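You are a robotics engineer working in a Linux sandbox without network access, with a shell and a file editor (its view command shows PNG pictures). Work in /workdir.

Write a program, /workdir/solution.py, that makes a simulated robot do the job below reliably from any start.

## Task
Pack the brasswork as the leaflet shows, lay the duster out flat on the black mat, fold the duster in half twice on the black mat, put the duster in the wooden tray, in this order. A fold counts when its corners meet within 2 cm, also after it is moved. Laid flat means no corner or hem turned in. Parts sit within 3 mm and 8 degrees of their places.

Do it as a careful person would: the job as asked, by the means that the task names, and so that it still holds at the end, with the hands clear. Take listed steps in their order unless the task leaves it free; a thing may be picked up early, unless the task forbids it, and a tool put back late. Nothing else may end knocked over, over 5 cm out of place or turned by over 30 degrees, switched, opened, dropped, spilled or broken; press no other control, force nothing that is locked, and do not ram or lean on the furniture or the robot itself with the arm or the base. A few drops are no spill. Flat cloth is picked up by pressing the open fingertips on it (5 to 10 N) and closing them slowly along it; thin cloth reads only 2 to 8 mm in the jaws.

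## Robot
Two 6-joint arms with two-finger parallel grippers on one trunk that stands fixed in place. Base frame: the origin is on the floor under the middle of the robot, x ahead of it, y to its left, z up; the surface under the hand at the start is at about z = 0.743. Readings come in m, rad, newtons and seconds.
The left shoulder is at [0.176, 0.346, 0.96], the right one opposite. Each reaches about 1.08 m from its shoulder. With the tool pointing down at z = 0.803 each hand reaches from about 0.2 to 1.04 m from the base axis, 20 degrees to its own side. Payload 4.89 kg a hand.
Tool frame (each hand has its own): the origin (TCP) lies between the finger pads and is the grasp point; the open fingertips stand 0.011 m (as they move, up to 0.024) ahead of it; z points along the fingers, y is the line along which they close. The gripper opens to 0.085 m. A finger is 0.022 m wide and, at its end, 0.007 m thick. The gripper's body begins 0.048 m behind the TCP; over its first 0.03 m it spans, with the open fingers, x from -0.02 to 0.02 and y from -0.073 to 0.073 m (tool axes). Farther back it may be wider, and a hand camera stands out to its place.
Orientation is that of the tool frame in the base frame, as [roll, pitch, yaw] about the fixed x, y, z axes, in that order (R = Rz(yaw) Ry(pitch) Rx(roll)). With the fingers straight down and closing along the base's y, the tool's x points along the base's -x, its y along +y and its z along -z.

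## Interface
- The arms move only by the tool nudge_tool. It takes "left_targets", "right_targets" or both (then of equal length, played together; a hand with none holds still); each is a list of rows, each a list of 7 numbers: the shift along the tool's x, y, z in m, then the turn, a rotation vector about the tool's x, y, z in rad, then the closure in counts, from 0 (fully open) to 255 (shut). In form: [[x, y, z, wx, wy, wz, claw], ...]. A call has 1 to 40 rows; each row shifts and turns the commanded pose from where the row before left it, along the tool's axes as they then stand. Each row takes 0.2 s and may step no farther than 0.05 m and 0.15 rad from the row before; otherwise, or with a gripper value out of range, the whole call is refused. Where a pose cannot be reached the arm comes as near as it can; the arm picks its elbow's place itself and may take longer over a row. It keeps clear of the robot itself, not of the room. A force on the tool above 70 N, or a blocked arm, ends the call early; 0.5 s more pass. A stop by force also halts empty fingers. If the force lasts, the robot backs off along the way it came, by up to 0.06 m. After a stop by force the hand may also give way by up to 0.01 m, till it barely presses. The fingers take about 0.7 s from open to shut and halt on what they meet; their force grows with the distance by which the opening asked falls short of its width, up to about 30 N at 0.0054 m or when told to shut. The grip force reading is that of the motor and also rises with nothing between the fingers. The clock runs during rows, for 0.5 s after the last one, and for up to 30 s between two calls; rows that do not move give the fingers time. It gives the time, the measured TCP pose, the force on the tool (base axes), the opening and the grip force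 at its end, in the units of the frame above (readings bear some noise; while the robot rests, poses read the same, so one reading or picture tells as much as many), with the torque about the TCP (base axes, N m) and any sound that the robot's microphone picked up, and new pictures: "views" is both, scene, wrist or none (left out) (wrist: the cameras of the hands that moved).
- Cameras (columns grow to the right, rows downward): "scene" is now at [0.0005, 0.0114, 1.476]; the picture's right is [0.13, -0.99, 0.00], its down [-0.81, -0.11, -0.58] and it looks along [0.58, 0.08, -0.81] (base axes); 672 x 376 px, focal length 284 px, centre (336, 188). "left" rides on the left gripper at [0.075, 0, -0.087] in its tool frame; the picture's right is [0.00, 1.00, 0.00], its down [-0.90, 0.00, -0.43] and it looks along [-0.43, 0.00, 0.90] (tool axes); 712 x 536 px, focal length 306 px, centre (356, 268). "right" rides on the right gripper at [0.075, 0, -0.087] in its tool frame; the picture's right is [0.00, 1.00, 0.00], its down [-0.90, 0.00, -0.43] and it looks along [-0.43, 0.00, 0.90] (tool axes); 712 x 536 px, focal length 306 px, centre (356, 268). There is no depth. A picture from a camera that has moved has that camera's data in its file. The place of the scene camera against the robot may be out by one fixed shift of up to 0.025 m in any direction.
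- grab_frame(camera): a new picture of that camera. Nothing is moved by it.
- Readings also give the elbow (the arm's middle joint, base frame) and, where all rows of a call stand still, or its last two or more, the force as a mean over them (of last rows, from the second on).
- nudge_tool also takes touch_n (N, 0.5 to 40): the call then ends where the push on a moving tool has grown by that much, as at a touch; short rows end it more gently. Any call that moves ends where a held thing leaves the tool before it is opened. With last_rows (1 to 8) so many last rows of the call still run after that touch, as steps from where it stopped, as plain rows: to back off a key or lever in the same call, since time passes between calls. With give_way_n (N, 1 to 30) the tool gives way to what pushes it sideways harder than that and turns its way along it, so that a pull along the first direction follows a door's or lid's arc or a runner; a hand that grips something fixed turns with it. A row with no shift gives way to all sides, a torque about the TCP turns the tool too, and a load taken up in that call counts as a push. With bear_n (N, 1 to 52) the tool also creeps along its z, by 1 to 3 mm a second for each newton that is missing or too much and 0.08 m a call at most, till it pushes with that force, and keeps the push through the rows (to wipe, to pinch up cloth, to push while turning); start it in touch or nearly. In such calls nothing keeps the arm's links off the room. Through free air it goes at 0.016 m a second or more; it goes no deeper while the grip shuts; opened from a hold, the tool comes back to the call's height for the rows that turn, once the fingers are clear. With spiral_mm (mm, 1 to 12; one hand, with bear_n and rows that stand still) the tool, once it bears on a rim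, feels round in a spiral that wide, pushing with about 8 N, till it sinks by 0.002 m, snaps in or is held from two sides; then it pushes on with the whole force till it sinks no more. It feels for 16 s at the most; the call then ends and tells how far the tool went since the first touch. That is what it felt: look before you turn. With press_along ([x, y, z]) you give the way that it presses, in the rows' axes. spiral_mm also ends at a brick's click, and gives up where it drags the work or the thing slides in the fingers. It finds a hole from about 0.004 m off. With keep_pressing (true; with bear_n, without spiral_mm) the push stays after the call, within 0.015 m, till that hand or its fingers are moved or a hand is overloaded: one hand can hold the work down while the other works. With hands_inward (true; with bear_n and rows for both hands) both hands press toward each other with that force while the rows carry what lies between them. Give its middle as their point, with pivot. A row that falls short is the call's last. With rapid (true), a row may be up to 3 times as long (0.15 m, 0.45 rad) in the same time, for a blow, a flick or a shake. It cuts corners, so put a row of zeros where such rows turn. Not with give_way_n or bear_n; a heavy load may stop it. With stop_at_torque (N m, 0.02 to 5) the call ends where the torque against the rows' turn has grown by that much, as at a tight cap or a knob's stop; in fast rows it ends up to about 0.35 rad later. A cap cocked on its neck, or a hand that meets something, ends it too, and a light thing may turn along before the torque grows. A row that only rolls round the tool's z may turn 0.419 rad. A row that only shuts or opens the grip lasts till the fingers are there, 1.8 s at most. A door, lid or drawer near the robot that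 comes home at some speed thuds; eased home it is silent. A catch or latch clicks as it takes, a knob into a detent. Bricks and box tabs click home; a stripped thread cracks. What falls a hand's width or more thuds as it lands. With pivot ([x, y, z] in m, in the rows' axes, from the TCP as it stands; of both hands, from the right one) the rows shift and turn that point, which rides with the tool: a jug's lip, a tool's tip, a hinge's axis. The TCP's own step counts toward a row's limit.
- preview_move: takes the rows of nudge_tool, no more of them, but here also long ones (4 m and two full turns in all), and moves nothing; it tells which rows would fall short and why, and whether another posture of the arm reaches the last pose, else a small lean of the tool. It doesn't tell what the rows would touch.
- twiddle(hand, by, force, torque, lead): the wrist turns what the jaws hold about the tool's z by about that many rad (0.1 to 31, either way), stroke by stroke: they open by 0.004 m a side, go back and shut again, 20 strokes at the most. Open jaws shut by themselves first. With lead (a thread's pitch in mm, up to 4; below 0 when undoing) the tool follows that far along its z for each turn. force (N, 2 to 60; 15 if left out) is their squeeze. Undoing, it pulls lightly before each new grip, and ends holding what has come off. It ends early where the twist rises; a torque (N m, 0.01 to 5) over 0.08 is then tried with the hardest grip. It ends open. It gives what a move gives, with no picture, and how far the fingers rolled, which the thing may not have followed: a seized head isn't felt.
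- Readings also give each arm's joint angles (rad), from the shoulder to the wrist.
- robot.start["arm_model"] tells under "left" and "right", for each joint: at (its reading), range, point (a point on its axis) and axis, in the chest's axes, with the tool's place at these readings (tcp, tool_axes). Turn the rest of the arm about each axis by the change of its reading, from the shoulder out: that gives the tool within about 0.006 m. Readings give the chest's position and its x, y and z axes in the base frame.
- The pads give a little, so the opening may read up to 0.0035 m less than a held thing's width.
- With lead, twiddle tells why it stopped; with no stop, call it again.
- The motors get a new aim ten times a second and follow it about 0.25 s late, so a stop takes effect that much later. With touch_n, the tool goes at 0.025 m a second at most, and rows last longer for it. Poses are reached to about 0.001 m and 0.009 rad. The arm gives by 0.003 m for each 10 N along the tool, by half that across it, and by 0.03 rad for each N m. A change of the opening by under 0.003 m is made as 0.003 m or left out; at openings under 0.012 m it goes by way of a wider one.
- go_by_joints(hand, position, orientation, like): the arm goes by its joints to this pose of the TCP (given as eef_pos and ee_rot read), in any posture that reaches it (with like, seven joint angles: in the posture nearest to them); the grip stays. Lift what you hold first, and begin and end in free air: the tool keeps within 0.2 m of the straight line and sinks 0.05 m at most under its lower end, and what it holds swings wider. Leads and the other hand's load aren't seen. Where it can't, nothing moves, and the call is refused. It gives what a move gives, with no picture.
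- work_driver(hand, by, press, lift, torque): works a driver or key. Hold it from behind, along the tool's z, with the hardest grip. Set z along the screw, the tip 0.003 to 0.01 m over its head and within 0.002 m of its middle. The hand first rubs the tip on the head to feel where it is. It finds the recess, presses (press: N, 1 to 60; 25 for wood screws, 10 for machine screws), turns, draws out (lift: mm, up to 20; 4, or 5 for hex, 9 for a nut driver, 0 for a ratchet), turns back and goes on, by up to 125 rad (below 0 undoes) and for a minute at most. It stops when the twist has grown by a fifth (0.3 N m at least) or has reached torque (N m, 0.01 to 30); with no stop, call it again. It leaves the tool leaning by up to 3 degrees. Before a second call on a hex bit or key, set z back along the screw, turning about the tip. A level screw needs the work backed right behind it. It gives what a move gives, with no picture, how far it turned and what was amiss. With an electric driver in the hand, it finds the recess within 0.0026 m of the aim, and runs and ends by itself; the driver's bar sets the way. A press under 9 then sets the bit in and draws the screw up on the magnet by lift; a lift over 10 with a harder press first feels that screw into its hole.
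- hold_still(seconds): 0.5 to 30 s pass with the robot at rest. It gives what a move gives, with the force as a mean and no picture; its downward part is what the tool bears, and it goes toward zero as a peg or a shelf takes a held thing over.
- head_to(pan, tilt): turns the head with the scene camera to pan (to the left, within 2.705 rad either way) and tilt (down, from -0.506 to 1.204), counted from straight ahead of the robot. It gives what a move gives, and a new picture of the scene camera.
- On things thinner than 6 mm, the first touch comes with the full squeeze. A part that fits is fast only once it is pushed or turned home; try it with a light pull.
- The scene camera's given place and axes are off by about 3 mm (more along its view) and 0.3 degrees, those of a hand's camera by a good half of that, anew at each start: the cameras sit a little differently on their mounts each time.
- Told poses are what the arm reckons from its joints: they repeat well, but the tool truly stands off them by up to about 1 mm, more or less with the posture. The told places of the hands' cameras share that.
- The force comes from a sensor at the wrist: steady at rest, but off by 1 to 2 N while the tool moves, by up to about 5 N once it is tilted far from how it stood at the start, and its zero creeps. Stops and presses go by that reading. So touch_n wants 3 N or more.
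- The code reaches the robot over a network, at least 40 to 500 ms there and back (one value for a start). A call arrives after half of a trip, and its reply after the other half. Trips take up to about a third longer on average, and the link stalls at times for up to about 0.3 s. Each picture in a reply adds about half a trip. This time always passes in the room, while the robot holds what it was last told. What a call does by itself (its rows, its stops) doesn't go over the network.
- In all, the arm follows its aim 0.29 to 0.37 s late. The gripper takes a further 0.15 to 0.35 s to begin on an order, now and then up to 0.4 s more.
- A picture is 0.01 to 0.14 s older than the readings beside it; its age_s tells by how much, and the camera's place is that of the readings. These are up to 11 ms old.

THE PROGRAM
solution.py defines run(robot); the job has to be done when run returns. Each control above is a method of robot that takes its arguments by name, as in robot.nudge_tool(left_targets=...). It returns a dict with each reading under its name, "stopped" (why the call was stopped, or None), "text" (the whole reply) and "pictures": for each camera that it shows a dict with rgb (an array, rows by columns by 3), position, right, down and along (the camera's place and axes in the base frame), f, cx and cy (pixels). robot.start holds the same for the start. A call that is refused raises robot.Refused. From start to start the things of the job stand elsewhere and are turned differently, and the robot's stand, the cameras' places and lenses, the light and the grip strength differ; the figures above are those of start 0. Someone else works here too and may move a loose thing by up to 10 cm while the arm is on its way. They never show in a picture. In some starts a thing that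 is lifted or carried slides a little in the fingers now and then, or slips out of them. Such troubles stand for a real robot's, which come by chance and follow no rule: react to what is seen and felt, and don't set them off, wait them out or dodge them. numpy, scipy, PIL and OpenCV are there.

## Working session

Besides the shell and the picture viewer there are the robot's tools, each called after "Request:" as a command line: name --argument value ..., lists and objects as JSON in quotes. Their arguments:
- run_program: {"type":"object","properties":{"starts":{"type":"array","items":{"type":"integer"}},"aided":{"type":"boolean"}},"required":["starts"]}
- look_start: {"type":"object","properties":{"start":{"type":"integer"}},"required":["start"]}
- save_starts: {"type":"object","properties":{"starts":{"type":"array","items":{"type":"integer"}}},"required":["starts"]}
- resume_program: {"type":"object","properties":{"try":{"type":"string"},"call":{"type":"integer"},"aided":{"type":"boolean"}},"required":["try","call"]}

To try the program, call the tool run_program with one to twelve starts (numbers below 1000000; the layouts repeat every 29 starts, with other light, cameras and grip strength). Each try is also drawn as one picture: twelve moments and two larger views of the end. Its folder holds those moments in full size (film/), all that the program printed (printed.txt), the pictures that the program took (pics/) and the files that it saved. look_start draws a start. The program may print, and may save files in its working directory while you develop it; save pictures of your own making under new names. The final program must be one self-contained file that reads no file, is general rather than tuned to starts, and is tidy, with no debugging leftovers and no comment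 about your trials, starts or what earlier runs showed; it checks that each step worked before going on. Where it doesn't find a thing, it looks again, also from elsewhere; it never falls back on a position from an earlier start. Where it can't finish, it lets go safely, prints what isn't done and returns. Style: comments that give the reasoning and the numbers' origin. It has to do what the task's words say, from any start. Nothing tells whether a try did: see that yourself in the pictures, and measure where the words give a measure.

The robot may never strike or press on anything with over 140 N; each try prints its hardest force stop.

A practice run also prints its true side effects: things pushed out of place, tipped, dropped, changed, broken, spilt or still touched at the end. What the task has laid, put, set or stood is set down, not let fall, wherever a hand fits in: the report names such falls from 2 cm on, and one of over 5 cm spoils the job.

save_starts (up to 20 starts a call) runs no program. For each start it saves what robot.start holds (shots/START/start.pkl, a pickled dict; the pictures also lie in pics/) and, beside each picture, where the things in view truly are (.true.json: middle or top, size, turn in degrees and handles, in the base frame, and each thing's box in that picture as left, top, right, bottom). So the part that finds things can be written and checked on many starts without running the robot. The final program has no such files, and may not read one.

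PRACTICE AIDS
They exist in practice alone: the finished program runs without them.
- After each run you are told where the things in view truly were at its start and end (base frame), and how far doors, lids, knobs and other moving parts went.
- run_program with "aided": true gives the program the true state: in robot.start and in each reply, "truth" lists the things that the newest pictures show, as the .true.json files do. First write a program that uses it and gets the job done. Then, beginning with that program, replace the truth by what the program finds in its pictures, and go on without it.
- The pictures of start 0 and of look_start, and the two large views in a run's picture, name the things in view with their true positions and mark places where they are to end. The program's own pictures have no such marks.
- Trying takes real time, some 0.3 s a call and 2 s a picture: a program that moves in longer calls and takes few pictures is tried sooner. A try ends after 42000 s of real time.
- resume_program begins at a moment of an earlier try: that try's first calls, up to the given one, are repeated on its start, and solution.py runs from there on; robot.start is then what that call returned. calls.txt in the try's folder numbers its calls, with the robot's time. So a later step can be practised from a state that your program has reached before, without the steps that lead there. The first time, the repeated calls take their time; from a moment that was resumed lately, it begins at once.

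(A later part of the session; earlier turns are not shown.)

```bash
cd /workdir; cat src/c_shapes.py src/d_brass.py
```

```text
# --------------------------------------------------------------- finding the brasswork by its shape
# A thing is a list of convex pieces, each of one stuff. It is found by painting it into the
# picture and moving it till the painted stuffs agree best with the colours there.

ANY, BRASS, COPPER, GREY, WOOD, HOLE = range(6)
RING = toward(np.linspace(0, 2 * np.pi, 24, endpoint=False)).T
SQUARE = np.array([[1, 1], [-1, 1], [-1, -1], [1, -1]])


def piece(stuff, section, *levels):
    """A cross-section scaled through (height, size) levels, in millimetres; it rests on its first level."""
    points = np.vstack([np.c_[section * size, np.full(len(section), height)] for height, size in levels])
    return stuff, points / 1000, UP, levels[0][0] / 1000


def lens(stuff, radius, back, front):
    """A disc on the lamp's +x face, 32 mm up."""
    points = np.vstack([np.c_[np.full(len(RING), x), RING * radius + [0, 32]] for x in (back, front)])
    return stuff, points / 1000, np.array([1.0, 0.0, 0.0]), back / 1000


@dataclass(eq=False)
class Kind:
    name: str
    pieces: list
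    height: float
    radius: float  # of the circle round its widest place
    width: float   # where the jaws take it
    tips: float    # the fingertips' height over its foot, so that they stay over the block's top


# Profiles measured in close-ups from the wrist camera; the origin is the middle of the foot.
# They begin 1 or 2 mm up, because the lowest rim mirrors the bench and doesn't show as metal.
LAMP = Kind("engine lamp", [
    piece(BRASS, SQUARE, (2, 15.8), (44, 15.8)), lens(BRASS, 11.5, 16, 19), lens(GREY, 7.5, 19, 19),
    piece(BRASS, RING, (44, 10), (57, 9)), piece(COPPER, RING, (57, 12.2), (59, 12), (63, 8.5), (66, 2))],
    height=0.066, radius=0.023, width=0.032, tips=0.025)
VALVE = Kind("safety valve", [
    piece(COPPER, RING, (1, 18.6), (7.5, 18.6)), piece(COPPER, RING, (7.5, 10), (39, 9.3)),
    piece(BRASS, RING, (39, 9.3), (56, 15.5), (58, 15.5)), piece(GREY, RING, (58, 11.2))],
    height=0.058, radius=0.019, width=0.031, tips=0.036)
CUP = Kind("grease cup", [
    piece(BRASS, RING, (2, 13), (28, 13)), piece(COPPER, RING, (28, 14.3), (34.5, 14.3))],
    height=0.036, radius=0.015, width=0.029, tips=0.021)
WHISTLE = Kind("whistle", [
    piece(BRASS, RING, (2, 10), (17, 10), (21, 9)), piece(BRASS, RING, (21, 5), (30, 5)),
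    piece(BRASS, RING, (30, 9), (66.5, 9)), piece(BRASS, RING, (66.5, 3), (73.5, 3), (75, 1.5))],
    height=0.075, radius=0.010, width=0.018, tips=0.040)

# The leaflet's steps in their order: the kind, the socket's place in the block and its half width
# (mm; x runs from the row of small round sockets to the lamps' row). The lenses face the round row.
PACKING = [(LAMP, (28, 60), 17), (LAMP, (28, -60), 17), (VALVE, (28, 0), 20),
           (CUP, (-30, 60), 14), (CUP, (-30, -60), 14), (WHISTLE, (-30, 0), 11)]
BLOCK_HALF = np.array([0.060, 0.095])
BLOCK_TOP = 0.764
SOCKET_DEPTH = 0.014
BLOCK = Kind("carrying block", [
    piece(ANY, SQUARE * BLOCK_HALF, (0, 1000), (24, 1000)), piece(WOOD, SQUARE * BLOCK_HALF, (24, 995))]
    + [piece(HOLE, (SQUARE if kind is LAMP else RING) * half + place, (24, 1)) for kind, place, half in PACKING],
    height=0.024, radius=0.113, width=0.12, tips=0.0)


@dataclass(eq=False)
class Thing:
    kind: Kind
    foot: np.ndarray
    rotation: Rotation
    match: float = 0.0  # how well the picture agreed with it, from -1 to 1

    @property
    def yaw(self):
        return bearing(self.rotation.apply([1, 0, 0]))

    @property
    def middle(self):
        return self.foot + self.rotation.apply(UP * self.kind.height / 2)

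    def moved(self, shift, turn=(0, 0, 0)):
        """Shifted, and turned about its foot."""
        return Thing(self.kind, self.foot + shift, Rotation.from_rotvec(turn) * self.rotation)

    def outlines(self, view):
        """(stuff, pixels) of its pieces, the hidden ones first."""
        matrix = self.rotation.as_matrix()
        eye = (view.eye - self.foot) @ matrix
        order = []
        for stuff, points, normal, level in self.kind.pieces:
            order.insert(len(order) if eye @ normal > level else 0,
                         (stuff, view.project(points @ matrix.T + self.foot)))
        return order


def paint(view, things, image, corner=0.0, zoom=1, only=None):
    """Paints the things' stuffs (or only this one value) into a window of the picture."""
    for thing in things:
        for stuff, pixels in thing.outlines(view):
            sixteenths = np.round(np.clip((pixels - corner) * zoom - 0.5, -5000, 5000) * 16).astype(np.int32)
            cv2.fillConvexPoly(image, cv2.convexHull(sixteenths), stuff if only is None else only, cv2.LINE_8, 4)
    return image


def silhouette(view, things, grow=0):
    mask = paint(view, things, np.zeros(view.light.shape, np.uint8), only=1)
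    return cv2.dilate(mask, np.ones((2 * grow + 1,) * 2, np.uint8)) > 0


def evidence(view, block=None):
    """For each stuff, how well each pixel agrees with it, from -1 to 1."""
    glare = ramp(view.light, 0.25, 0.45)
    metal = np.maximum(ramp(view.warm, 0.1, 0.5), glare * ramp(view.warm, 0.0, 0.2))
    coppery = ramp(view.red / np.maximum(view.warm, 0.1), 0.24, 0.40)  # brass to 0.27, copper from 0.37
    # A top that mirrors the light burns out and loses its hue; unlike the floor, it is a small island.
    burnt = ramp(view.rgb[..., 0], 205, 230) * ramp(view.rgb[..., 1], 180, 205) * (1 - ramp(view.warm, 0.45, 0.7))
    _, islands, stats, _ = cv2.connectedComponentsWithStats(((view.light > 0.2) & (view.green < 0.5)).astype(np.uint8))
    burnt *= (stats[:, cv2.CC_STAT_AREA] < (0.05 * view.focal / (view.eye[2] - BLOCK_TOP)) ** 2)[islands]
    metal = np.maximum(metal, burnt)
    brass, copper = np.maximum(1 - 0.6 * coppery, 0.9 * burnt), np.maximum(0.4 + 0.6 * coppery, 0.9 * burnt)
    if block is not None:  # in front of the brown block a thing has to be yellow or bright to count
        plain = np.maximum(ramp(-view.blue, 0.35, 0.55) * (1 - coppery), ramp(view.warm, 0.4, 0.6) * ramp(view.light, -0.3, 0))
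        metal = np.where(silhouette(view, [block], 1), plain, metal)
    grey = 1 - ramp(np.hypot(view.red, view.blue), 0.1, 0.3)
    hole = ramp(-(view.light + view.red), 0.4, 0.8) * (1 - view.green)  # little red: blue felt or dark wall
    wood = np.maximum(ramp(view.warm, 0.02, 0.15), glare) * (1 - hole) * (1 - view.green)
    shares = [np.full_like(metal, 0.5), metal * brass, metal * copper, grey, wood, hole]
    return 2 * np.array(shares, np.float32) - 1


class Matcher:
    """Scores things against one window of a picture, enlarged for sub-pixel edges."""

    def __init__(self, view, layers, thing, margin, zoom):
        pixels = np.vstack([pixels for _, pixels in thing.outlines(view)])
        margin = margin * view.focal / np.linalg.norm(thing.middle - view.eye)
        size = np.array(layers.shape[:0:-1])
        self.corner = np.clip(pixels.min(0) - margin, 0, size - 2).astype(int)
        end = np.clip(pixels.max(0) + margin, self.corner + 2, size).astype(int)
        window = layers[:, self.corner[1]:end[1], self.corner[0]:end[0]]
        self.layers = np.array([cv2.resize(layer, None, fx=zoom, fy=zoom) for layer in window])
        self.view, self.zoom = view, zoom

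    def score(self, *things):
        """The summed agreement, and the area that it was summed over, in pixels."""
        stuffs = paint(self.view, things, np.zeros(self.layers.shape[1:], np.uint8), self.corner, self.zoom).ravel()
        painted = np.flatnonzero(stuffs)
        total = self.layers.reshape(len(self.layers), -1)[stuffs[painted], painted].sum()
        return total / self.zoom ** 2, len(painted) / self.zoom ** 2

    def fit(self, thing, shifts, turns=(), rounds=2, carried=lambda thing: []):
        """Moves the thing along these steps and about these turns to its best place: (score, thing)."""
        ways = np.array([[*shift, 0, 0, 0] for shift in shifts] + [[0, 0, 0, *turn] for turn in turns])

        def placed(amounts):
            return thing.moved(*np.split(amounts @ ways, 2))

        def cost(amounts):
            other = placed(amounts)
            return -self.score(other, *carried(other))[0]
        best = placed(search(cost, np.zeros(len(ways)), np.ones(len(ways)), rounds))
        total, area = self.score(best, *carried(best))
        best.match = total / max(area, 1)
        return total, best


LEVEL = np.eye(3)[:2]


def seat(block, index):
    """The part of this step of the leaflet, as it sits in the block."""
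    kind, place, _ = PACKING[index]
    foot = block.foot + block.rotation.apply(at(np.array(place) / 1000, BLOCK.height - SOCKET_DEPTH))
    return Thing(kind, foot, block.rotation * spin(np.pi))


def find_block(view):
    """The block anywhere in the picture, by a pattern of wood and holes in a green border; or None."""
    layers = evidence(view)
    chart = Chart(view.point(view.centre, BLOCK_TOP), 0.5, 0.004)
    points = chart.points(BLOCK_TOP)
    wood, hole = (view.sample(layers[stuff], points) for stuff in (WOOD, HOLE))
    green = view.sample(view.green, points)
    pattern = Chart((0, 0), 0.13, chart.cell).points(0)
    best = (-np.inf, None)
    for yaw in np.radians(np.arange(-180, 180, 10)):
        local = (pattern @ spin(yaw).as_matrix())[..., :2]
        beyond = (np.abs(local) - BLOCK_HALF).max(-1)
        holes = np.any([np.linalg.norm(local * 1000 - place, axis=-1) < half for _, place, half in PACKING], axis=0)
        score = sum(cv2.matchTemplate(image, weight * mask.astype(np.float32), cv2.TM_CCORR) for image, weight, mask in (
            (wood, 1, (beyond < 0) & ~holes), (hole, 2, holes), (green, 1, (beyond > 0.005) & (beyond < 0.02))))
        peak = np.unravel_index(score.argmax(), score.shape)
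        if score[peak] > best[0]:
            best = (score[peak], Thing(BLOCK, at(chart.place(np.array(peak) + len(pattern) // 2), BENCH_Z), spin(yaw)))
    matcher = Matcher(view, layers, best[1], 0.02, 1)
    _, block = max((matcher.fit(best[1].moved(0, UP * turn), 0.004 * LEVEL, [0.05 * UP]) for turn in (0, np.pi)),
                   key=lambda fit: fit[0])
    return block if block.match > 0.45 else None


def fit_part(view, layers, guess, step, zoom, any_yaw=False):
    """The standing part near the guess: (score, part). A lamp's lens is tried on all four faces."""
    matcher = Matcher(view, layers, guess, 0.006 + 3 * step, zoom)
    if guess.kind is not LAMP:
        return matcher.fit(guess, step * LEVEL)
    turns = np.radians([0, 30, 60]) if any_yaw else [0]
    _, box = max((matcher.fit(guess.moved(0, UP * turn), step * LEVEL, [0.15 * UP], rounds=1) for turn in turns),
                 key=lambda fit: fit[0])
    return max((matcher.fit(box.moved(0, UP * quarter * np.pi / 2), 0.001 * LEVEL, [0.04 * UP]) for quarter in range(4)),
               key=lambda fit: fit[0])


def find_parts(view, block, packed):
    """The loose parts in the picture: each patch of metal on the bench is explained by the best shape."""
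    layers = evidence(view, block)
    known = silhouette(view, packed, 2)
    layers[:, known] = np.minimum(layers[:, known], 0)
    # A seed is metal with bench round it: that leaves out the leaflet's drawings, the tray and the duster.
    size = view.focal * 0.012 / (view.eye[2] - BENCH_Z)
    benchy = cv2.blur(view.green, (int(7 * size),) * 2) > 0.2
    seeds = (np.maximum(layers[BRASS], layers[COPPER]) > 0.3) & benchy
    seeds[FINGER_ROW:] = False
    parts = []
    for _ in range(14):
        density = cv2.GaussianBlur(seeds.astype(np.float32), (0, 0), size / 2)
        row, column = np.unravel_index(density.argmax(), density.shape)
        if density[row, column] < 0.45:
            break
        fits = [fit_part(view, layers, Thing(kind, at(view.point([column, row], BENCH_Z + share * kind.height), BENCH_Z),
                                             spin(0)), 0.004, 2, any_yaw=True)
                for kind in (LAMP, VALVE, CUP, WHISTLE) for share in (0.25, 0.8)]
        _, part = max(fits, key=lambda fit: fit[0])
        seeds = cv2.circle(seeds.astype(np.uint8), (int(column), int(row)), int(size), 0, -1) > 0
        border = silhouette(view, [part], 6) & ~silhouette(view, [part], 2)
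        whole = not (border[[0, -1]].any() or border[:, [0, -1]].any())
        if part.match > 0.5 and whole and view.green[border].mean() > 0.3:
            parts.append(part)
            known = silhouette(view, [part], 1)
            layers[:, known] = np.minimum(layers[:, known], 0)
            seeds &= ~silhouette(view, [part], 3)
    return parts


# ----------------------------------------------------------------------- packing the brasswork

CLEAR_Z = 0.865  # with the TCP this high the fingertips pass over every part, loose or packed
SURVEY_Z = 1.09  # from here one picture takes in the block and the parts, and the hand clears the leaflet
LOOKOUTS = [(0.55, 0.50), (0.68, 0.45), (0.45, 0.55), (0.60, 0.25), (0.60, 0.70), (0.60, 0.05)]


def finger_room(part, yaw, others):
    """The least distance from the open fingers, round this part, to the other parts."""
    half = part.kind.width / 2 + 0.007
    # (half width, from, to along the closing line, height over the tips): the pads, then the knuckles.
    boxes = [(0.011, half, half + 0.013, 0.0), (0.020, 0.0, half + 0.035, 0.032)]
    room = 0.02
    for other in others:
        x, y, _ = np.abs(spin(-yaw).apply(other.foot - part.foot))
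        for width, near, far, over in boxes:
            if other.foot[2] + other.kind.height > part.foot[2] + part.kind.tips + over - 0.003:
                distance = np.hypot(max(x - width, 0), max(near - y, y - far, 0))
                room = min(room, distance - other.kind.radius)
    return room


class Packer:
    """The left hand puts the six parts into the block, in the leaflet's order."""

    def __init__(self, arms):
        self.arms = arms
        self.block = None
        self.loose = []
        self.filled = set()
        self.surveys = 0

    def packed(self, block=None):
        return [seat(block or self.block, index) for index in sorted(self.filled)]

    def pack(self):
        self.locate_block()
        self.calibrate()
        for _ in range(4 * len(PACKING)):
            todo = [index for index in range(len(PACKING)) if index not in self.filled]
            if not todo:
                self.inspect()
                if len(self.filled) == len(PACKING):
                    return
                continue
            held = self.pick(PACKING[todo[0]][0])
            if held is not None and self.insert(held, todo[0]):
                self.filled.add(todo[0])
        raise Trouble("the parts would not all go into the block")

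    # Looking

    def look_from(self, xy, yaw=0.0):
        self.arms.claw[LEFT] = 0
        self.arms.travel(LEFT, at(xy, SURVEY_Z), down(yaw, -0.25), CLEAR_Z, rest=1)
        return self.arms.look(LEFT)

    def locate_block(self):
        for xy in LOOKOUTS:
            self.block = find_block(self.look_from(xy))
            if self.block is not None:
                return
        raise Trouble("the carrying block is not to be seen")

    def refit_block(self, view, hidden=(), depth=False):
        """The block near its known place in this picture; with depth, also along the line of sight."""
        layers = evidence(view)
        layers[:, silhouette(view, hidden, 3)] = 0
        steps = np.vstack([LEVEL, unit(self.block.middle - view.eye)]) if depth else LEVEL
        return Matcher(view, layers, self.block, 0.012, 2).fit(self.block, 0.002 * steps, [0.01 * UP], carried=self.packed)[1]

    def calibrate(self):
        """Finds how the camera is off on its mount. The sockets leave a millimetre of play, the camera
        may be out by two; but its error turns with the wrist, and the block stays where it is."""
        for _ in range(3):
            sums, seen, blocks = [], [], []
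            self.arms.camera_error[LEFT] = np.zeros(3)
            for yaw in (-1.5, 0.0, 1.5):
                # With the TCP 45 mm past the block's middle, no finger hides a socket.
                self.arms.travel(LEFT, at(self.block.foot[:2] + 0.045 * toward(yaw), 0.875), down(yaw), CLEAR_Z, rest=2)
                blocks.append(self.refit_block(self.arms.look(LEFT), depth=True))
                sums.append(np.c_[np.eye(3)[:, :2], -self.arms.rotation(LEFT).as_matrix()])
                seen.append(blocks[-1].foot - BENCH_Z * UP)
            answer = np.linalg.lstsq(np.vstack(sums), np.hstack(seen), rcond=None)[0]
            misfit = np.abs(np.vstack(sums) @ answer - np.hstack(seen)).max()
            if misfit < 0.0015 and min(block.match for block in blocks) > 0.7:
                self.arms.camera_error[LEFT] = answer[2:]
                self.block = Thing(BLOCK, at(answer, BENCH_Z), Rotation.concatenate([b.rotation for b in blocks]).mean())
                return
            self.locate_block()
        raise Trouble("the carrying block could not be measured")

    def survey(self):
        """Looks for the loose parts, from another side each time: glare and hidden places change with it."""
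        offsets = [(0.0, 0.06), (-0.06, 0.0), (0.07, 0.12), (0.0, -0.15), (-0.05, 0.18), (0.12, -0.05)]
        view = self.look_from(self.block.foot[:2] + offsets[self.surveys % len(offsets)])
        self.surveys += 1
        if self.refit_block(view).match < 0.5:
            self.block = find_block(view) or self.block
        self.loose = find_parts(view, self.block, self.packed())

    def inspect(self):
        """Strikes from the list of filled sockets each one whose part isn't seen sitting in it."""
        doubted = set(self.filled)
        for side in (0.0, 0.5, -0.5):
            yaw = self.block.yaw + side
            self.arms.claw[LEFT] = 0
            self.arms.travel(LEFT, at(self.block.foot[:2] + 0.03 * toward(yaw), 0.93), down(yaw), CLEAR_Z, rest=2)
            view = self.arms.look(LEFT)
            self.block = self.refit_block(view)
            layers = evidence(view, self.block)
            for index in sorted(doubted):
                wanted = seat(self.block, index)
                _, part = fit_part(view, layers, wanted, 0.002, 2)
                turned = part.kind is LAMP and abs(wrap(part.yaw - wanted.yaw)) > np.radians(8)
                if part.match > 0.3 and np.linalg.norm(part.foot - wanted.foot) < 0.003 and not turned:
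                    doubted.discard(index)
            if not doubted:
                break
        self.filled -= doubted

    # Picking

    def grasp_yaw(self, part):
        if part.kind is LAMP:  # by its plain sides, the lens toward the camera
            return reachable_yaw(LEFT, part.foot, part.yaw + np.pi)
        others = [other for other in self.loose if other is not part] + self.packed()
        return max(self.block.yaw + np.linspace(-np.pi / 2, np.pi / 2, 25),
                   key=lambda yaw: finger_room(part, yaw, others) - 0.003 * abs(yaw - self.block.yaw))

    def close_look(self, part):
        """Stands the hand over the part, ready to grasp, and measures the part from there; or None."""
        self.arms.claw[LEFT] = closure(part.kind.width + 0.014)
        for _ in range(4):
            yaw = self.grasp_yaw(part)
            self.arms.travel(LEFT, at(part.foot, 0.85), down(yaw), CLEAR_Z, rest=2)
            view = self.arms.look(LEFT)
            layers = evidence(view, self.block)
            _, seen = max((fit_part(view, layers, Thing(kind, part.foot, part.rotation), 0.003, 3)
                           for kind in (LAMP, VALVE, CUP, WHISTLE)), key=lambda fit: fit[0])
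            if seen.kind is not part.kind or seen.match < 0.55:
                return None
            moved = np.linalg.norm(seen.foot - part.foot)
            part.foot, part.rotation = seen.foot, seen.rotation
            if moved < 0.008 and abs(wrap(self.grasp_yaw(part) - yaw)) < 0.3:
                return part
        return None

    def pick(self, kind):
        """Takes a part of this kind; returns it in the tool's frame, or None if that failed."""
        arms = self.arms
        for _ in range(7):
            choice = [part for part in self.loose if part.kind is kind]
            if choice:
                break
            self.survey()
        else:
            raise Trouble(f"no loose {kind.name} is to be seen")
        part = max(choice, key=lambda p: finger_room(p, self.grasp_yaw(p), [o for o in self.loose if o is not p]))
        if self.close_look(part) is None:
            self.loose = []
            return None
        rotation = down(self.grasp_yaw(part))
        grasp = part.foot + (kind.tips + tip_length(kind.width)) * UP
        arms.go(LEFT, grasp + (kind.height - kind.tips + 0.008) * UP, rotation)
        if arms.go(LEFT, grasp, rotation, step=0.01, rest=1, touch_n=8) is None:
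            arms.grip([LEFT], kind.width - 0.003, rows=3)
            arms.grip([LEFT], 0.0)
            if abs(arms.gap(LEFT) - kind.width + 0.001) < 0.004:
                self.loose.remove(part)
                return self.in_tool(self.centred(part))
        self.let_go(kind)
        self.loose = []
        return None

    def centred(self, part):
        """The part as the closing jaws have left it: midway between them, a lamp square to them."""
        rotation = self.arms.rotation(LEFT)
        across = rotation.apply([0, 1, 0])
        pads = part.foot + (part.kind.tips + 0.012) * UP
        foot = part.foot - across * ((pads - self.arms.position(LEFT)) @ across)
        return Thing(part.kind, foot, spin(bearing(rotation.apply([1, 0, 0]))))

    def in_tool(self, part):
        back = self.arms.rotation(LEFT).inv()
        return Thing(part.kind, back.apply(part.foot - self.arms.position(LEFT)), back * part.rotation)

    def in_room(self, held):
        rotation = self.arms.rotation(LEFT)
        return Thing(held.kind, self.arms.position(LEFT) + rotation.apply(held.foot), rotation * held.rotation)

    def let_go(self, kind):
        self.arms.grip([LEFT], kind.width + 0.010, rows=2)
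        self.arms.go(LEFT, at(self.arms.position(LEFT), CLEAR_Z), step=0.03)

    # Inserting

    def pose_for(self, held, foot, rotation):
        """The tool's pose that gives the held part this one."""
        tool = rotation * held.rotation.inv()
        return foot - tool.apply(held.foot), tool

    def carry_height(self, start, end):
        """The lowest level for the foot that clears the block and every part near the straight way."""
        height = BLOCK_TOP + 0.022  # from here the camera still sees the socket under the part
        way = (end - start.foot)[:2]
        for other in self.loose + self.packed():
            offset = (other.foot - start.foot)[:2]
            nearest = np.clip(offset @ way / max(way @ way, 1e-9), 0, 1) * way
            passing = np.linalg.norm(offset - nearest) - other.kind.radius
            top = other.foot[2] + other.kind.height + 0.008
            if passing < start.kind.radius + 0.008:
                height = max(height, top)
            elif passing < start.kind.width / 2 + 0.040:  # only the fingers sweep so far
                height = max(height, top - start.kind.tips)
        return height

    def held_look(self, view, held):
        """The held part as the picture shows it; it may have slid or swung between the pads."""
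        part = self.in_room(held)
        x, y, z = self.arms.rotation(LEFT).as_matrix().T
        matcher = Matcher(view, evidence(view, self.block), part, 0.02, 2)
        return matcher.fit(part, [0.002 * x, 0.003 * unit(part.middle - view.eye)], [0.04 * y])[1]

    def insert(self, held, index):
        arms = self.arms
        target = seat(self.block, index)
        part = self.in_room(held)
        height = self.carry_height(part, target.foot)
        hover = self.pose_for(held, at(target.foot, BLOCK_TOP + 0.022), target.rotation)
        arms.go(LEFT, arms.position(LEFT) + (height - part.foot[2]) * UP, step=0.025)
        arms.travel(LEFT, *hover, hover[0][2] + height - BLOCK_TOP - 0.022, step=0.035, rest=2)
        view = arms.look(LEFT)
        seen = self.held_look(view, held)
        block = self.refit_block(view, [seen])
        rim = at(target.foot, BLOCK_TOP + 0.003)
        arms.go(LEFT, *self.pose_for(held, rim, target.rotation), step=0.01, rest=2)
        for _ in range(3):
            miss = (rim - self.in_room(held).foot) * [1, 1, 0]
            if np.linalg.norm(miss) < 0.0003:
                break
            arms.shift({LEFT: miss}, rest=1)
        arms.shift({LEFT: -(SOCKET_DEPTH + 0.012) * UP}, step=0.004, touch_n=5)
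        if self.in_room(held).foot[2] > BLOCK_TOP - 0.006:
            arms.grip([LEFT], 0.0, rows=3, bear_n=8, spiral_mm=4)
        seated = self.in_room(held).foot[2] < BLOCK_TOP - 0.006
        self.let_go(held.kind)
        return seated
```

```bash
cd /workdir; cat dev/harness.py dev/build.sh dev/e2.py dev/e3.py dev/lib.py dev/pk.py dev/mont.py dev/show.sh dev/last.sh dev/base0.py
```

```text
# ---- development harness (not part of the final program)
import sys, traceback, pickle, functools
np.set_printoptions(suppress=True, precision=4, linewidth=220)
TRUTH = {'now': None}
class Spy:
    def __init__(s, robot):
        s._r = robot; s.start = robot.start; s.Refused = robot.Refused; s.n = 0; TRUTH['now'] = robot.start.get('truth')
    def __getattr__(s, name):
        f = getattr(s._r, name)
        def call(**kw):
            r = f(**kw); s.n += 1
            if r.get('truth') is not None: TRUTH['now'] = r['truth']
            o = {k: v for k, v in kw.items() if not k.endswith('_targets')}
            line = '  #%d %s %s' % (s.n, name, o or '')
            for h in ('left', 'right'):
                if h + '_targets' in kw:
                    line += ' %s[%d] %s F%s gap %.4f' % (h[0].upper(), len(kw[h + '_targets']), np.array(r[h + '_eef_pos']), r[h + '_contact_force'], r[h + '_finger_gap'])
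            if 'time' in r: line += ' t=%.1f' % r['time']
            if r.get('stopped'): line += ' STOP: ' + r['stopped'][:110]
            tx = r.get('text', '')
            for key in ('short', 'sound', 'heard', 'spiral', 'felt', 'thud'):
                for ln in tx.split('\n'):
                    if key in ln and 'STOP' not in line: line += ' NOTE: ' + ln[:200]; break
            print(line)
            return r
        return call
def true(name): return [t for t in (TRUTH['now'] or []) if t['name'] == name]
def fmt(v):
    if isinstance(v, Thing):
        s = '%s %s yaw %.3f m %.2f' % (v.kind.name, v.foot, v.yaw, v.match)
        up = v.rotation.apply(UP)
        if abs(up[2]) < 0.9999: s += ' up %s' % up
        T = true(v.kind.name)
        if T and v.foot[2] > 0.5:
            t = min(T, key=lambda t: np.linalg.norm(np.array(t['centre']) - v.middle))
            s += ' (err mm %s tilt %s yaw %s)' % (np.round((v.middle + (v.rotation.apply([0.0015, 0, 0]) if v.kind is LAMP else 0) - t['centre']) * 1000, 1), t.get('tilt'), t.get('yaw'))
        return s
    if isinstance(v, (list, tuple)): return '[' + '; '.join(fmt(x) for x in v) + ']'
    if isinstance(v, np.ndarray) and v.size > 30: return '<%s>' % (v.shape,)
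    if isinstance(v, float): return '%.4f' % v
    return repr(v)[:300] if not isinstance(v, np.ndarray) else str(v).replace('\n', '')
def watch(owner, *names, after=None):
    for name in names:
        f = getattr(owner, name) if owner is not None else globals()[name]
        def wrapper(*a, _f=f, _n=name, **k):
            r = _f(*a, **k); print(_n.upper(), fmt(r), after(*a) if after else ''); return r
        if owner is None: globals()[name] = wrapper
        else: setattr(owner, name, wrapper)
def logged(main):
    def run(robot):
        old = sys.stdout; sys.stdout = open('log.txt', 'w', buffering=1)
        try: main(Spy(robot))
        except Exception: traceback.print_exc(file=sys.stdout); traceback.print_exc(file=old)
        finally: sys.stdout.close(); sys.stdout = old
    return run
watch(None, 'find_block', 'find_parts')
watch(Packer, 'refit_block', 'close_look', 'held_look', 'pick', 'carry_height')
watch(Packer, 'calibrate', after=lambda s: (s.arms.camera_error[LEFT], fmt(s.block)))
watch(Packer, 'inspect', after=lambda s: s.filled)
watch(Packer, 'insert', after=lambda s, h, i: [(t['centre'], t['yaw'], t['tilt']) for t in true(h.kind.name)])
#!/bin/bash
# build.sh [experiment file]
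cd /workdir
if [ -z "$1" ]; then cat src/*.py > solution.py; else cat src/*.py dev/harness.py "$@" > solution.py; fi
python -c "import ast;ast.parse(open('solution.py').read())" && python -c "import solution" && date
@logged
def run(robot):
    Packer(Arms(robot)).pack()
    print('DONE')
@logged
def run(robot):
    arms = Arms(robot)
    def shot(name, h=RIGHT):
        r = robot.grab_frame(camera=h); pickle.dump(dict(pic=r['pictures'][h], truth=r.get('truth')), open(name + '.pkl', 'wb'))
    arms.move({LEFT: [([0.5, 0.55, 1.09], down(0, -0.25))], RIGHT: [([0.64, -0.05, 1.22], down(0, -0.16))]}, rest=1); shot('high')
    m = true('black mat')[0]['top']
    arms.go(RIGHT, [m[0] + 0.06, m[1] - 0.02, 1.22], down(0, -0.16), rest=1); shot('mat')
    arms.go(RIGHT, [m[0] + 0.2, m[1] - 0.36, 1.2], down(0, -0.05), rest=1); shot('cloth')
    arms.go(RIGHT, [m[0] + 0.15, m[1] - 0.25, 1.2], down(1.5, -0.16), rest=1); shot('cloth2')
    if abs(m[0] - 0.485) > 0.01 or robot.start['left_eef_pos'][0] < 0.6: return
    arms.go(LEFT, [0.35, 0.46, 0.9], down())
    first = True
    for az in (0.0, 0.6, -0.5):
      for yaw in (0, 1.57, 2.9, -1.57):
        for pitch in (0, -0.2, 0.2):
            res = ''
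            for r in (0.22, 0.24, 0.26, 0.28, 0.30, 0.32):
                p = at(ARM_AXIS[LEFT] + r * toward(az), 0.784)
                rows = arms.rows({LEFT: [(p + 0.08 * UP, down(yaw, pitch)), (p, None)]}, 0.045)[LEFT]
                rep = robot._r.preview_move(left_targets=[[float(v) for v in w] for w in rows])
                bad = 'would fall short' in rep['text'] or any('short' in k for k in rep)
                if first or (bad and first is None): print({k: v for k, v in rep.items() if k not in ('truth', 'pictures')}); first = False
                res += 'x' if bad else '.'
                if not bad: break
            print('az', az, 'yaw', yaw, 'pitch', pitch, res)
      if az == 0.0: print(rep['text'], list(rep))
import sys,pickle,glob,json,time,os
for _f in sorted(glob.glob('/workdir/src/[a-y]_*.py')): exec(compile(open(_f).read(),_f,'exec'))
from PIL import Image, ImageDraw
np.set_printoptions(suppress=True,precision=3,linewidth=200)
def loadview(path):
    d=json.load(open(path.replace('.png','.json'))); d['rgb']=np.array(Image.open(path).convert('RGB')); return View(d)
def overlay(view,things,zoom=1):
    im=paint(view,things,np.zeros((view.light.shape[0]*zoom,view.light.shape[1]*zoom),np.uint8),0,zoom)
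    o=cv2.resize(view.rgb,None,fx=zoom,fy=zoom); o[cv2.Laplacian(im,cv2.CV_8U)>0]=(255,0,255); return o[::-1,::-1]
def sheet(ims,cols,out='/workdir/dev/m.png',labels=None):
    h=max(i.shape[0] for i in ims); w=max(i.shape[1] for i in ims)
    M=Image.new('RGB',(w*cols,h*((len(ims)+cols-1)//cols)))
    for k,i in enumerate(ims):
        i=Image.fromarray(np.ascontiguousarray(i))
        if labels: ImageDraw.Draw(i).text((3,3),str(labels[k]),fill=(255,0,255))
        M.paste(i,(w*(k%cols),h*(k//cols)))
    M.save(out)
import sys,pickle,numpy as np
from PIL import Image, ImageDraw
out=sys.argv[1]; cols=int(sys.argv[2]); sc=float(sys.argv[3]); crop=eval(sys.argv[4]); fs=sys.argv[5:]
ims=[]
for f in fs:
    d=pickle.load(open(f,'rb')); i=Image.fromarray(d['pic']['rgb']).rotate(180)
    if crop: i=i.crop(crop)
    i=i.resize((int(i.size[0]*sc),int(i.size[1]*sc)),Image.LANCZOS); ImageDraw.Draw(i).text((3,3),f[9:],fill=(255,0,255)); ims.append(i)
w,h=ims[0].size
M=Image.new('RGB',(w*cols,h*((len(ims)+cols-1)//cols)))
for k,i in enumerate(ims): M.paste(i,(w*(k%cols),h*(k//cols)))
M.save(out)
import sys,numpy as np
from PIL import Image, ImageDraw
out=sys.argv[1]; cols=int(sys.argv[2]); flags=sys.argv[3]; fs=sys.argv[4:]
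ims=[Image.open(f).convert('RGB') for f in fs]
if 'r' in flags: ims=[i.rotate(180) if i.size[0]==712 else i for i in ims]
if 'h' in flags: ims=[i.resize((i.size[0]//2,i.size[1]//2),Image.LANCZOS) for i in ims]
if 't' in flags: ims=[i.resize((i.size[0]*2//3,i.size[1]*2//3),Image.LANCZOS) for i in ims]
w=max(i.size[0] for i in ims); h=max(i.size[1] for i in ims)
M=Image.new('RGB',(w*cols,h*((len(ims)+cols-1)//cols)))
for k,i in enumerate(ims):
    ImageDraw.Draw(i).text((3,3),fs[k].split('/')[-1],fill=(255,0,255))
    M.paste(i,(w*(k%cols),h*(k//cols)))
M.save(out)
#!/bin/bash
# log and pictures of the newest run(s)
cd /workdir; date
for D in $(dev/last.sh); do echo "== $D"; grep -E "${1:-.}" $D/log.txt | sed "s/'centre.*'own_corners'://; s/; the commanded.* t / t /" | cut -c1-${2:-170}; done
#!/bin/bash
# prints the folders of the newest run
n=$(ls -d /workdir/runs/*_* | sed 's/.*runs\///; s/_.*//' | sort -n | tail -1); ls -d /workdir/runs/${n}_*
import numpy as np, cv2, pickle, time
from scipy.spatial.transform import Rotation as Rot
np.set_printoptions(suppress=True, precision=4, linewidth=200)
L, R = 'left', 'right'
def down(yaw=0.0, pitch=0.0, roll=0.0):
    return Rot.from_euler('z', yaw) * Rot.from_euler('y', -pitch) * Rot.from_euler('x', roll) * Rot.from_matrix(np.diag([-1., 1., -1.]))
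def counts(gap):
    return float(np.clip(255 * (1 - gap / 0.085), 0, 255))
class B:
    def __init__(s, robot):
        s.r = robot; s.last = robot.start
        s.claw = {h: (255 if s.last[h + '_finger_gap'] < 0.012 else counts(s.last[h + '_finger_gap'])) for h in (L, R)}
    def pose(s, h):
        return np.array(s.last[h + '_eef_pos']), Rot.from_euler('xyz', s.last[h + '_ee_rot'])
    def show(s, tag, hs):
        for h in hs:
            print(tag, h, np.array(s.last[h + '_eef_pos']), 'F', s.last[h + '_contact_force'], 'gap', s.last[h + '_finger_gap'], s.last[h + '_finger_force'], s.last['stopped'], 't', s.last['time'])
    def path(s, ways, step=0.045, tag='path', **kw):
        """ways: {hand: [(p, R), ...]}"""
        cur = {h: s.pose(h) for h in ways}
        rows = {h: [] for h in ways}
        for k in range(len(next(iter(ways.values())))):
            tg = {h: (np.array(ways[h][k][0], float), ways[h][k][1] if ways[h][k][1] is not None else cur[h][1]) for h in ways}
            n = 1
            for h in ways:
                n = max(n, np.ceil(np.linalg.norm(tg[h][0] - cur[h][0]) / step), np.ceil((cur[h][1].inv() * tg[h][1]).magnitude() / 0.14))
            for h in ways:
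                w = (cur[h][1].inv() * tg[h][1]).as_rotvec()
                for i in range(int(n)):
                    Ri = cur[h][1] * Rot.from_rotvec(w * i / n)
                    rows[h].append([float(v) for v in [*Ri.inv().apply((tg[h][0] - cur[h][0]) / n), *(w / n), s.claw[h]]])
                cur[h] = tg[h]
        N = len(next(iter(rows.values())))
        for i in range(0, N, 40):
            s.last = s.r.nudge_tool(**{h + '_targets': rows[h][i:i + 40] for h in ways}, **kw)
            if s.last['stopped']: break
        s.show(tag, ways)
        return s.last
    def go(s, h, p, R=None, step=0.045, **kw):
        return s.path({h: [(p, R)]}, step, **kw)
    def grip(s, hs, seq, **kw):
        s.last = s.r.nudge_tool(**{h + '_targets': [[0, 0, 0, 0, 0, 0, float(c)] for c in seq] for h in hs}, **kw)
        for h in hs: s.claw[h] = float(seq[-1])
        s.show('grip', hs)
        return s.last
    def snap(s, cam, name=None):
        r = s.r.grab_frame(camera=cam)
        if name: pickle.dump(r, open(name + '.pkl', 'wb'))
        if 'truth' in r: s.last['truth'] = r['truth']
        return r
    def thing(s, name):
        return [t for t in s.last.get('truth', []) if t['name'] == name]
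    def corners(s, tag=''):
        d = s.thing('duster')
        if d:
            print('DUSTER', tag, {k: v for k, v in d[0].items() if k not in ('box', 'name', 'corners')})
            return np.array(d[0]['own_corners'])


AX = {L: np.array([0.06, 0.42]), R: np.array([0.06, -0.42])}
def unit(v): return np.asarray(v, float) / np.linalg.norm(v)
def rel(b, d, step=0.03, **kw):
    return b.path({h: [(b.pose(h)[0] + np.array(v), None)] for h, v in d.items()}, step=step, **kw)
def look(b, m, tag='look'):
    b.path({L: [(b.pose(L)[0] * [1, 1, 0] + [0, 0, max(0.86, b.pose(L)[0][2])], None), ([m[0] - 0.1, m[1] + 0.42, 1.0], down())], R: [(b.pose(R)[0] * [1, 1, 0] + [0, 0, max(0.86, b.pose(R)[0][2])], None), ([m[0] + 0.1, m[1] - 0.08, 1.08], down(0, -0.25))]}, tag='look')
    b.snap(R); return b.corners(tag)
def slide(b, ways, tilt=0.0, f=7, step=0.02):
    """ways: {hand: [xy, ...]} fingertip tracks"""
    rot = {}
    for h, w in ways.items():
        d = w[0] - AX[h]
        rot[h] = down(np.arctan2(d[1], d[0]) if tilt else 0.0, tilt)
        b.claw[h] = 255
    tcp = lambda h, xy, z: np.array([*xy, z]) - rot[h].apply([0, 0, 0.024])
    z0 = 0.752 + 0.011 * np.sin(tilt)
    b.path({h: [(tcp(h, w[0], 0.86), rot[h]), (tcp(h, w[0], z0), rot[h])] for h, w in ways.items()}, tag='over')
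    pa = [float(v) for v in rot[h].inv().apply([0, 0, -1])]
    b.grip(list(ways), [255] * 6, bear_n=f, press_along=pa)
    b.path({h: [(b.pose(h)[0] + [*(q - w[0]), 0], None) for q in w[1:]] for h, w in ways.items()}, step=step, bear_n=f, press_along=pa, tag='slid')
    b.corners('slid')
    rel(b, {h: [0, 0, 0.1] for h in ways}, step=0.045)
def lay(b):
    C = b.corners()[:, :2]
    m = np.array(b.thing('black mat')[0]['top'])[:2]
    t = np.array(b.thing('wooden tray')[0]['centre'])[:2]
    e = unit(C[3] - C[0]); n = np.array([e[1], -e[0]])
    sa = 0.035
    while np.linalg.norm(np.maximum(np.abs(C[0] + sa * e + 0.022 * n - t) - 0.125, 0)) < 0.05: sa += 0.005
    sc = 0.345
    while np.linalg.norm(C[0] + sc * e + 0.022 * n - AX[R]) > 1.0: sc -= 0.005
    a, c = C[0] + sa * e + 0.022 * n, C[0] + sc * e + 0.022 * n
    d = max(np.linalg.norm(a - AX[L]), np.linalg.norm(c - AX[R]))
    tilt = float(np.clip((d - 0.86) / 0.14 * 0.55, 0, 0.55))
    print('stage1', sa, sc, a, c, d, tilt)
    mid = (a + c) / 2; half = np.linalg.norm(c - a) / 2
    end = np.array([C[:, 0].mean() - 0.19 + (sa + sc) / 2, m[1] - 0.01])
    b.claw = {L: 255, R: 255}
    b.path({L: [([0.5, m[1] + 0.1, 1.0], down())], R: [([0.75, m[1] - 0.25, 1.0], down())]})
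    slide(b, {L: [a, end - [half, 0]], R: [c, end + [half, 0]]}, tilt)
    C = b.corners()[:, :2]
    e = unit(C[1] - C[0]); n = np.array([-e[1], e[0]])
    a, c = C[0] + 0.035 * e + 0.025 * n, C[0] + 0.27 * e + 0.025 * n
    tx = m[0] - 0.19 + 0.025
    ya = m[1] - 0.04 + 0.19 - 0.035
    slide(b, {L: [a, np.array([a[0] - 0.03, ya - 0.03]), np.array([a[0] - 0.1, ya]), np.array([tx, ya])], R: [c, np.array([a[0] - 0.03, ya - 0.265]), np.array([a[0] - 0.1, ya - 0.235]), np.array([tx, ya - 0.235])]})
    return m
def pinch(b, spots, gap=0.085, f=8, n=14, shift=None, pics=False, parts=1):
    """spots: {hand: (xy, rot)}; shift: {hand: xy vector travelled while closing}"""
    hs = list(spots)
    for h in hs: b.claw[h] = counts(gap)
    b.path({h: [([*spots[h][0], 0.86], spots[h][1]), ([*spots[h][0], 0.775], spots[h][1])] for h in hs}, tag='over')
    c0 = counts(gap)
    b.grip(hs, [c0] * 10, bear_n=f)
    seq = np.linspace(c0, 255, n + 1)[1:]
    d = {h: np.zeros(3) if shift is None else spots[h][1].inv().apply([*shift[h], 0]) / n for h in hs}
    k = 0
    per = int(np.ceil(n / parts))
    while k < n:
        part = seq[k:k + per]
        lead = [[0, 0, 0, 0, 0, 0, float(seq[k - 1])]] * 3 if k else []
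        b.last = b.r.nudge_tool(**{h + '_targets': lead + [[*map(float, d[h]), 0, 0, 0, float(c)] for c in part] for h in hs}, bear_n=f)
        b.show('closing', hs)
        if b.last['stopped']:
            k += max(1, int(b.last['stopped'].split('row ')[1].split()[0]) - len(lead))
        else: k += per
    for h in hs: b.claw[h] = 255
    b.corners('pinched')
    if pics:
        for h in hs: b.snap(h)
def keep(b, ways, **kw):
    """path that goes on after a stop"""
    for k in range(len(next(iter(ways.values())))):
        for _ in range(3):
            if not b.path({h: [w[k]] for h, w in ways.items()}, **kw)['stopped']: break
def lay_down(b, hs, d, hang=0.19, tilt=0.8):
    """lift the ridge and lay it down toward d"""
    p = {h: b.pose(h)[0] for h in hs}; r = {h: b.pose(h)[1] for h in hs}
    d3 = np.array([*d, 0.0]); Z = np.array([0, 0, 1.0])
    turn = lambda a: Rot.from_rotvec(np.cross(Z, d3) * a)
    top = hang - 0.025
    keep(b, {h: [(p[h] + top * Z - 0.1 * d3, None)] for h in hs}, step=0.015, tag='lifted')
    b.corners('lifted'); b.snap('scene')
    b.path({h: [(p[h] + (top - 0.02) * Z - 0.04 * d3, r[h] * Rot.identity()), (p[h] + 0.07 * Z + 0.07 * d3, turn(tilt * 0.6) * r[h]), (p[h] + 0.012 * Z + 0.13 * d3, turn(tilt) * r[h])] for h in hs}, step=0.015, tag='laid')
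    b.corners('laid')
    b.grip(hs, [counts(0.02)] * 2)
    rel(b, {h: 0.05 * d3 + 0.01 * Z for h in hs}, step=0.015)
    b.corners('released')
```

```bash
cd /workdir; python dev/pk.py dev/m.png 3 0.75 None runs/012_start31/{mat,cloth,cloth2}.pkl runs/012_start38/{mat,cloth,cloth2}.pkl runs/012_start52/{mat,cloth,cloth2}.pkl; python -c "
import pickle
d=pickle.load(open('runs/012_start31/cloth.pkl','rb'))
for t in d['truth']: print(t)
"
```

```text
{'name': 'engine lamp', 'centre': [0.463, 0.373, 0.773], 'size': [0.032, 0.035, 0.066], 'yaw': 7.0, 'tilt': 0, 'foot_top_z': [0.74, 0.806]}
{'name': 'safety valve', 'centre': [0.609, 0.577, 0.769], 'size': [0.038, 0.038, 0.058], 'yaw': 143.0, 'tilt': 0, 'foot_top_z': [0.74, 0.798]}
{'name': 'engine lamp', 'centre': [0.435, 0.439, 0.773], 'size': [0.032, 0.035, 0.066], 'yaw': 40.0, 'tilt': 0, 'foot_top_z': [0.74, 0.806]}
{'name': 'grease cup', 'centre': [0.364, 0.313, 0.758], 'size': [0.029, 0.029, 0.036], 'yaw': -40.0, 'tilt': 0, 'foot_top_z': [0.74, 0.776]}
{'name': 'whistle', 'centre': [0.529, 0.459, 0.777], 'size': [0.02, 0.02, 0.075], 'yaw': -87.0, 'tilt': 0, 'foot_top_z': [0.74, 0.815]}
{'name': 'grease cup', 'centre': [0.396, 0.367, 0.758], 'size': [0.029, 0.029, 0.036], 'yaw': 4.0, 'tilt': 0, 'foot_top_z': [0.74, 0.776]}
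{'name': 'duster', 'centre': [0.822, -0.454, 0.742], 'corners': [[0.603, -0.588, 0.762], [0.964, -0.677, 0.74], [1.04, -0.303, 0.741], [0.67, -0.223, 0.744]], 'top_z': 0.775, 'own_corners': [[0.67, -0.223, 0.744], [0.603, -0.588, 0.762], [0.964, -0.677, 0.74], [1.04, -0.303, 0.741]], 'lies_open': 1.0}
{'name': 'black mat', 'top': [0.585, 0.0, 0.743], 'size': [0.56, 0.42], 'yaw': 90.0}
{'name': 'brass tray', 'top': [0.518, -0.453, 0.745], 'size': [0.24, 0.24], 'yaw': -87.0}
{'name': 'carrying block', 'centre': [0.62, 0.395, 0.752], 'size': [0.19, 0.12, 0.024], 'yaw': -90.0, 'tilt': 0, 'foot_top_z': [0.74, 0.764]}
```

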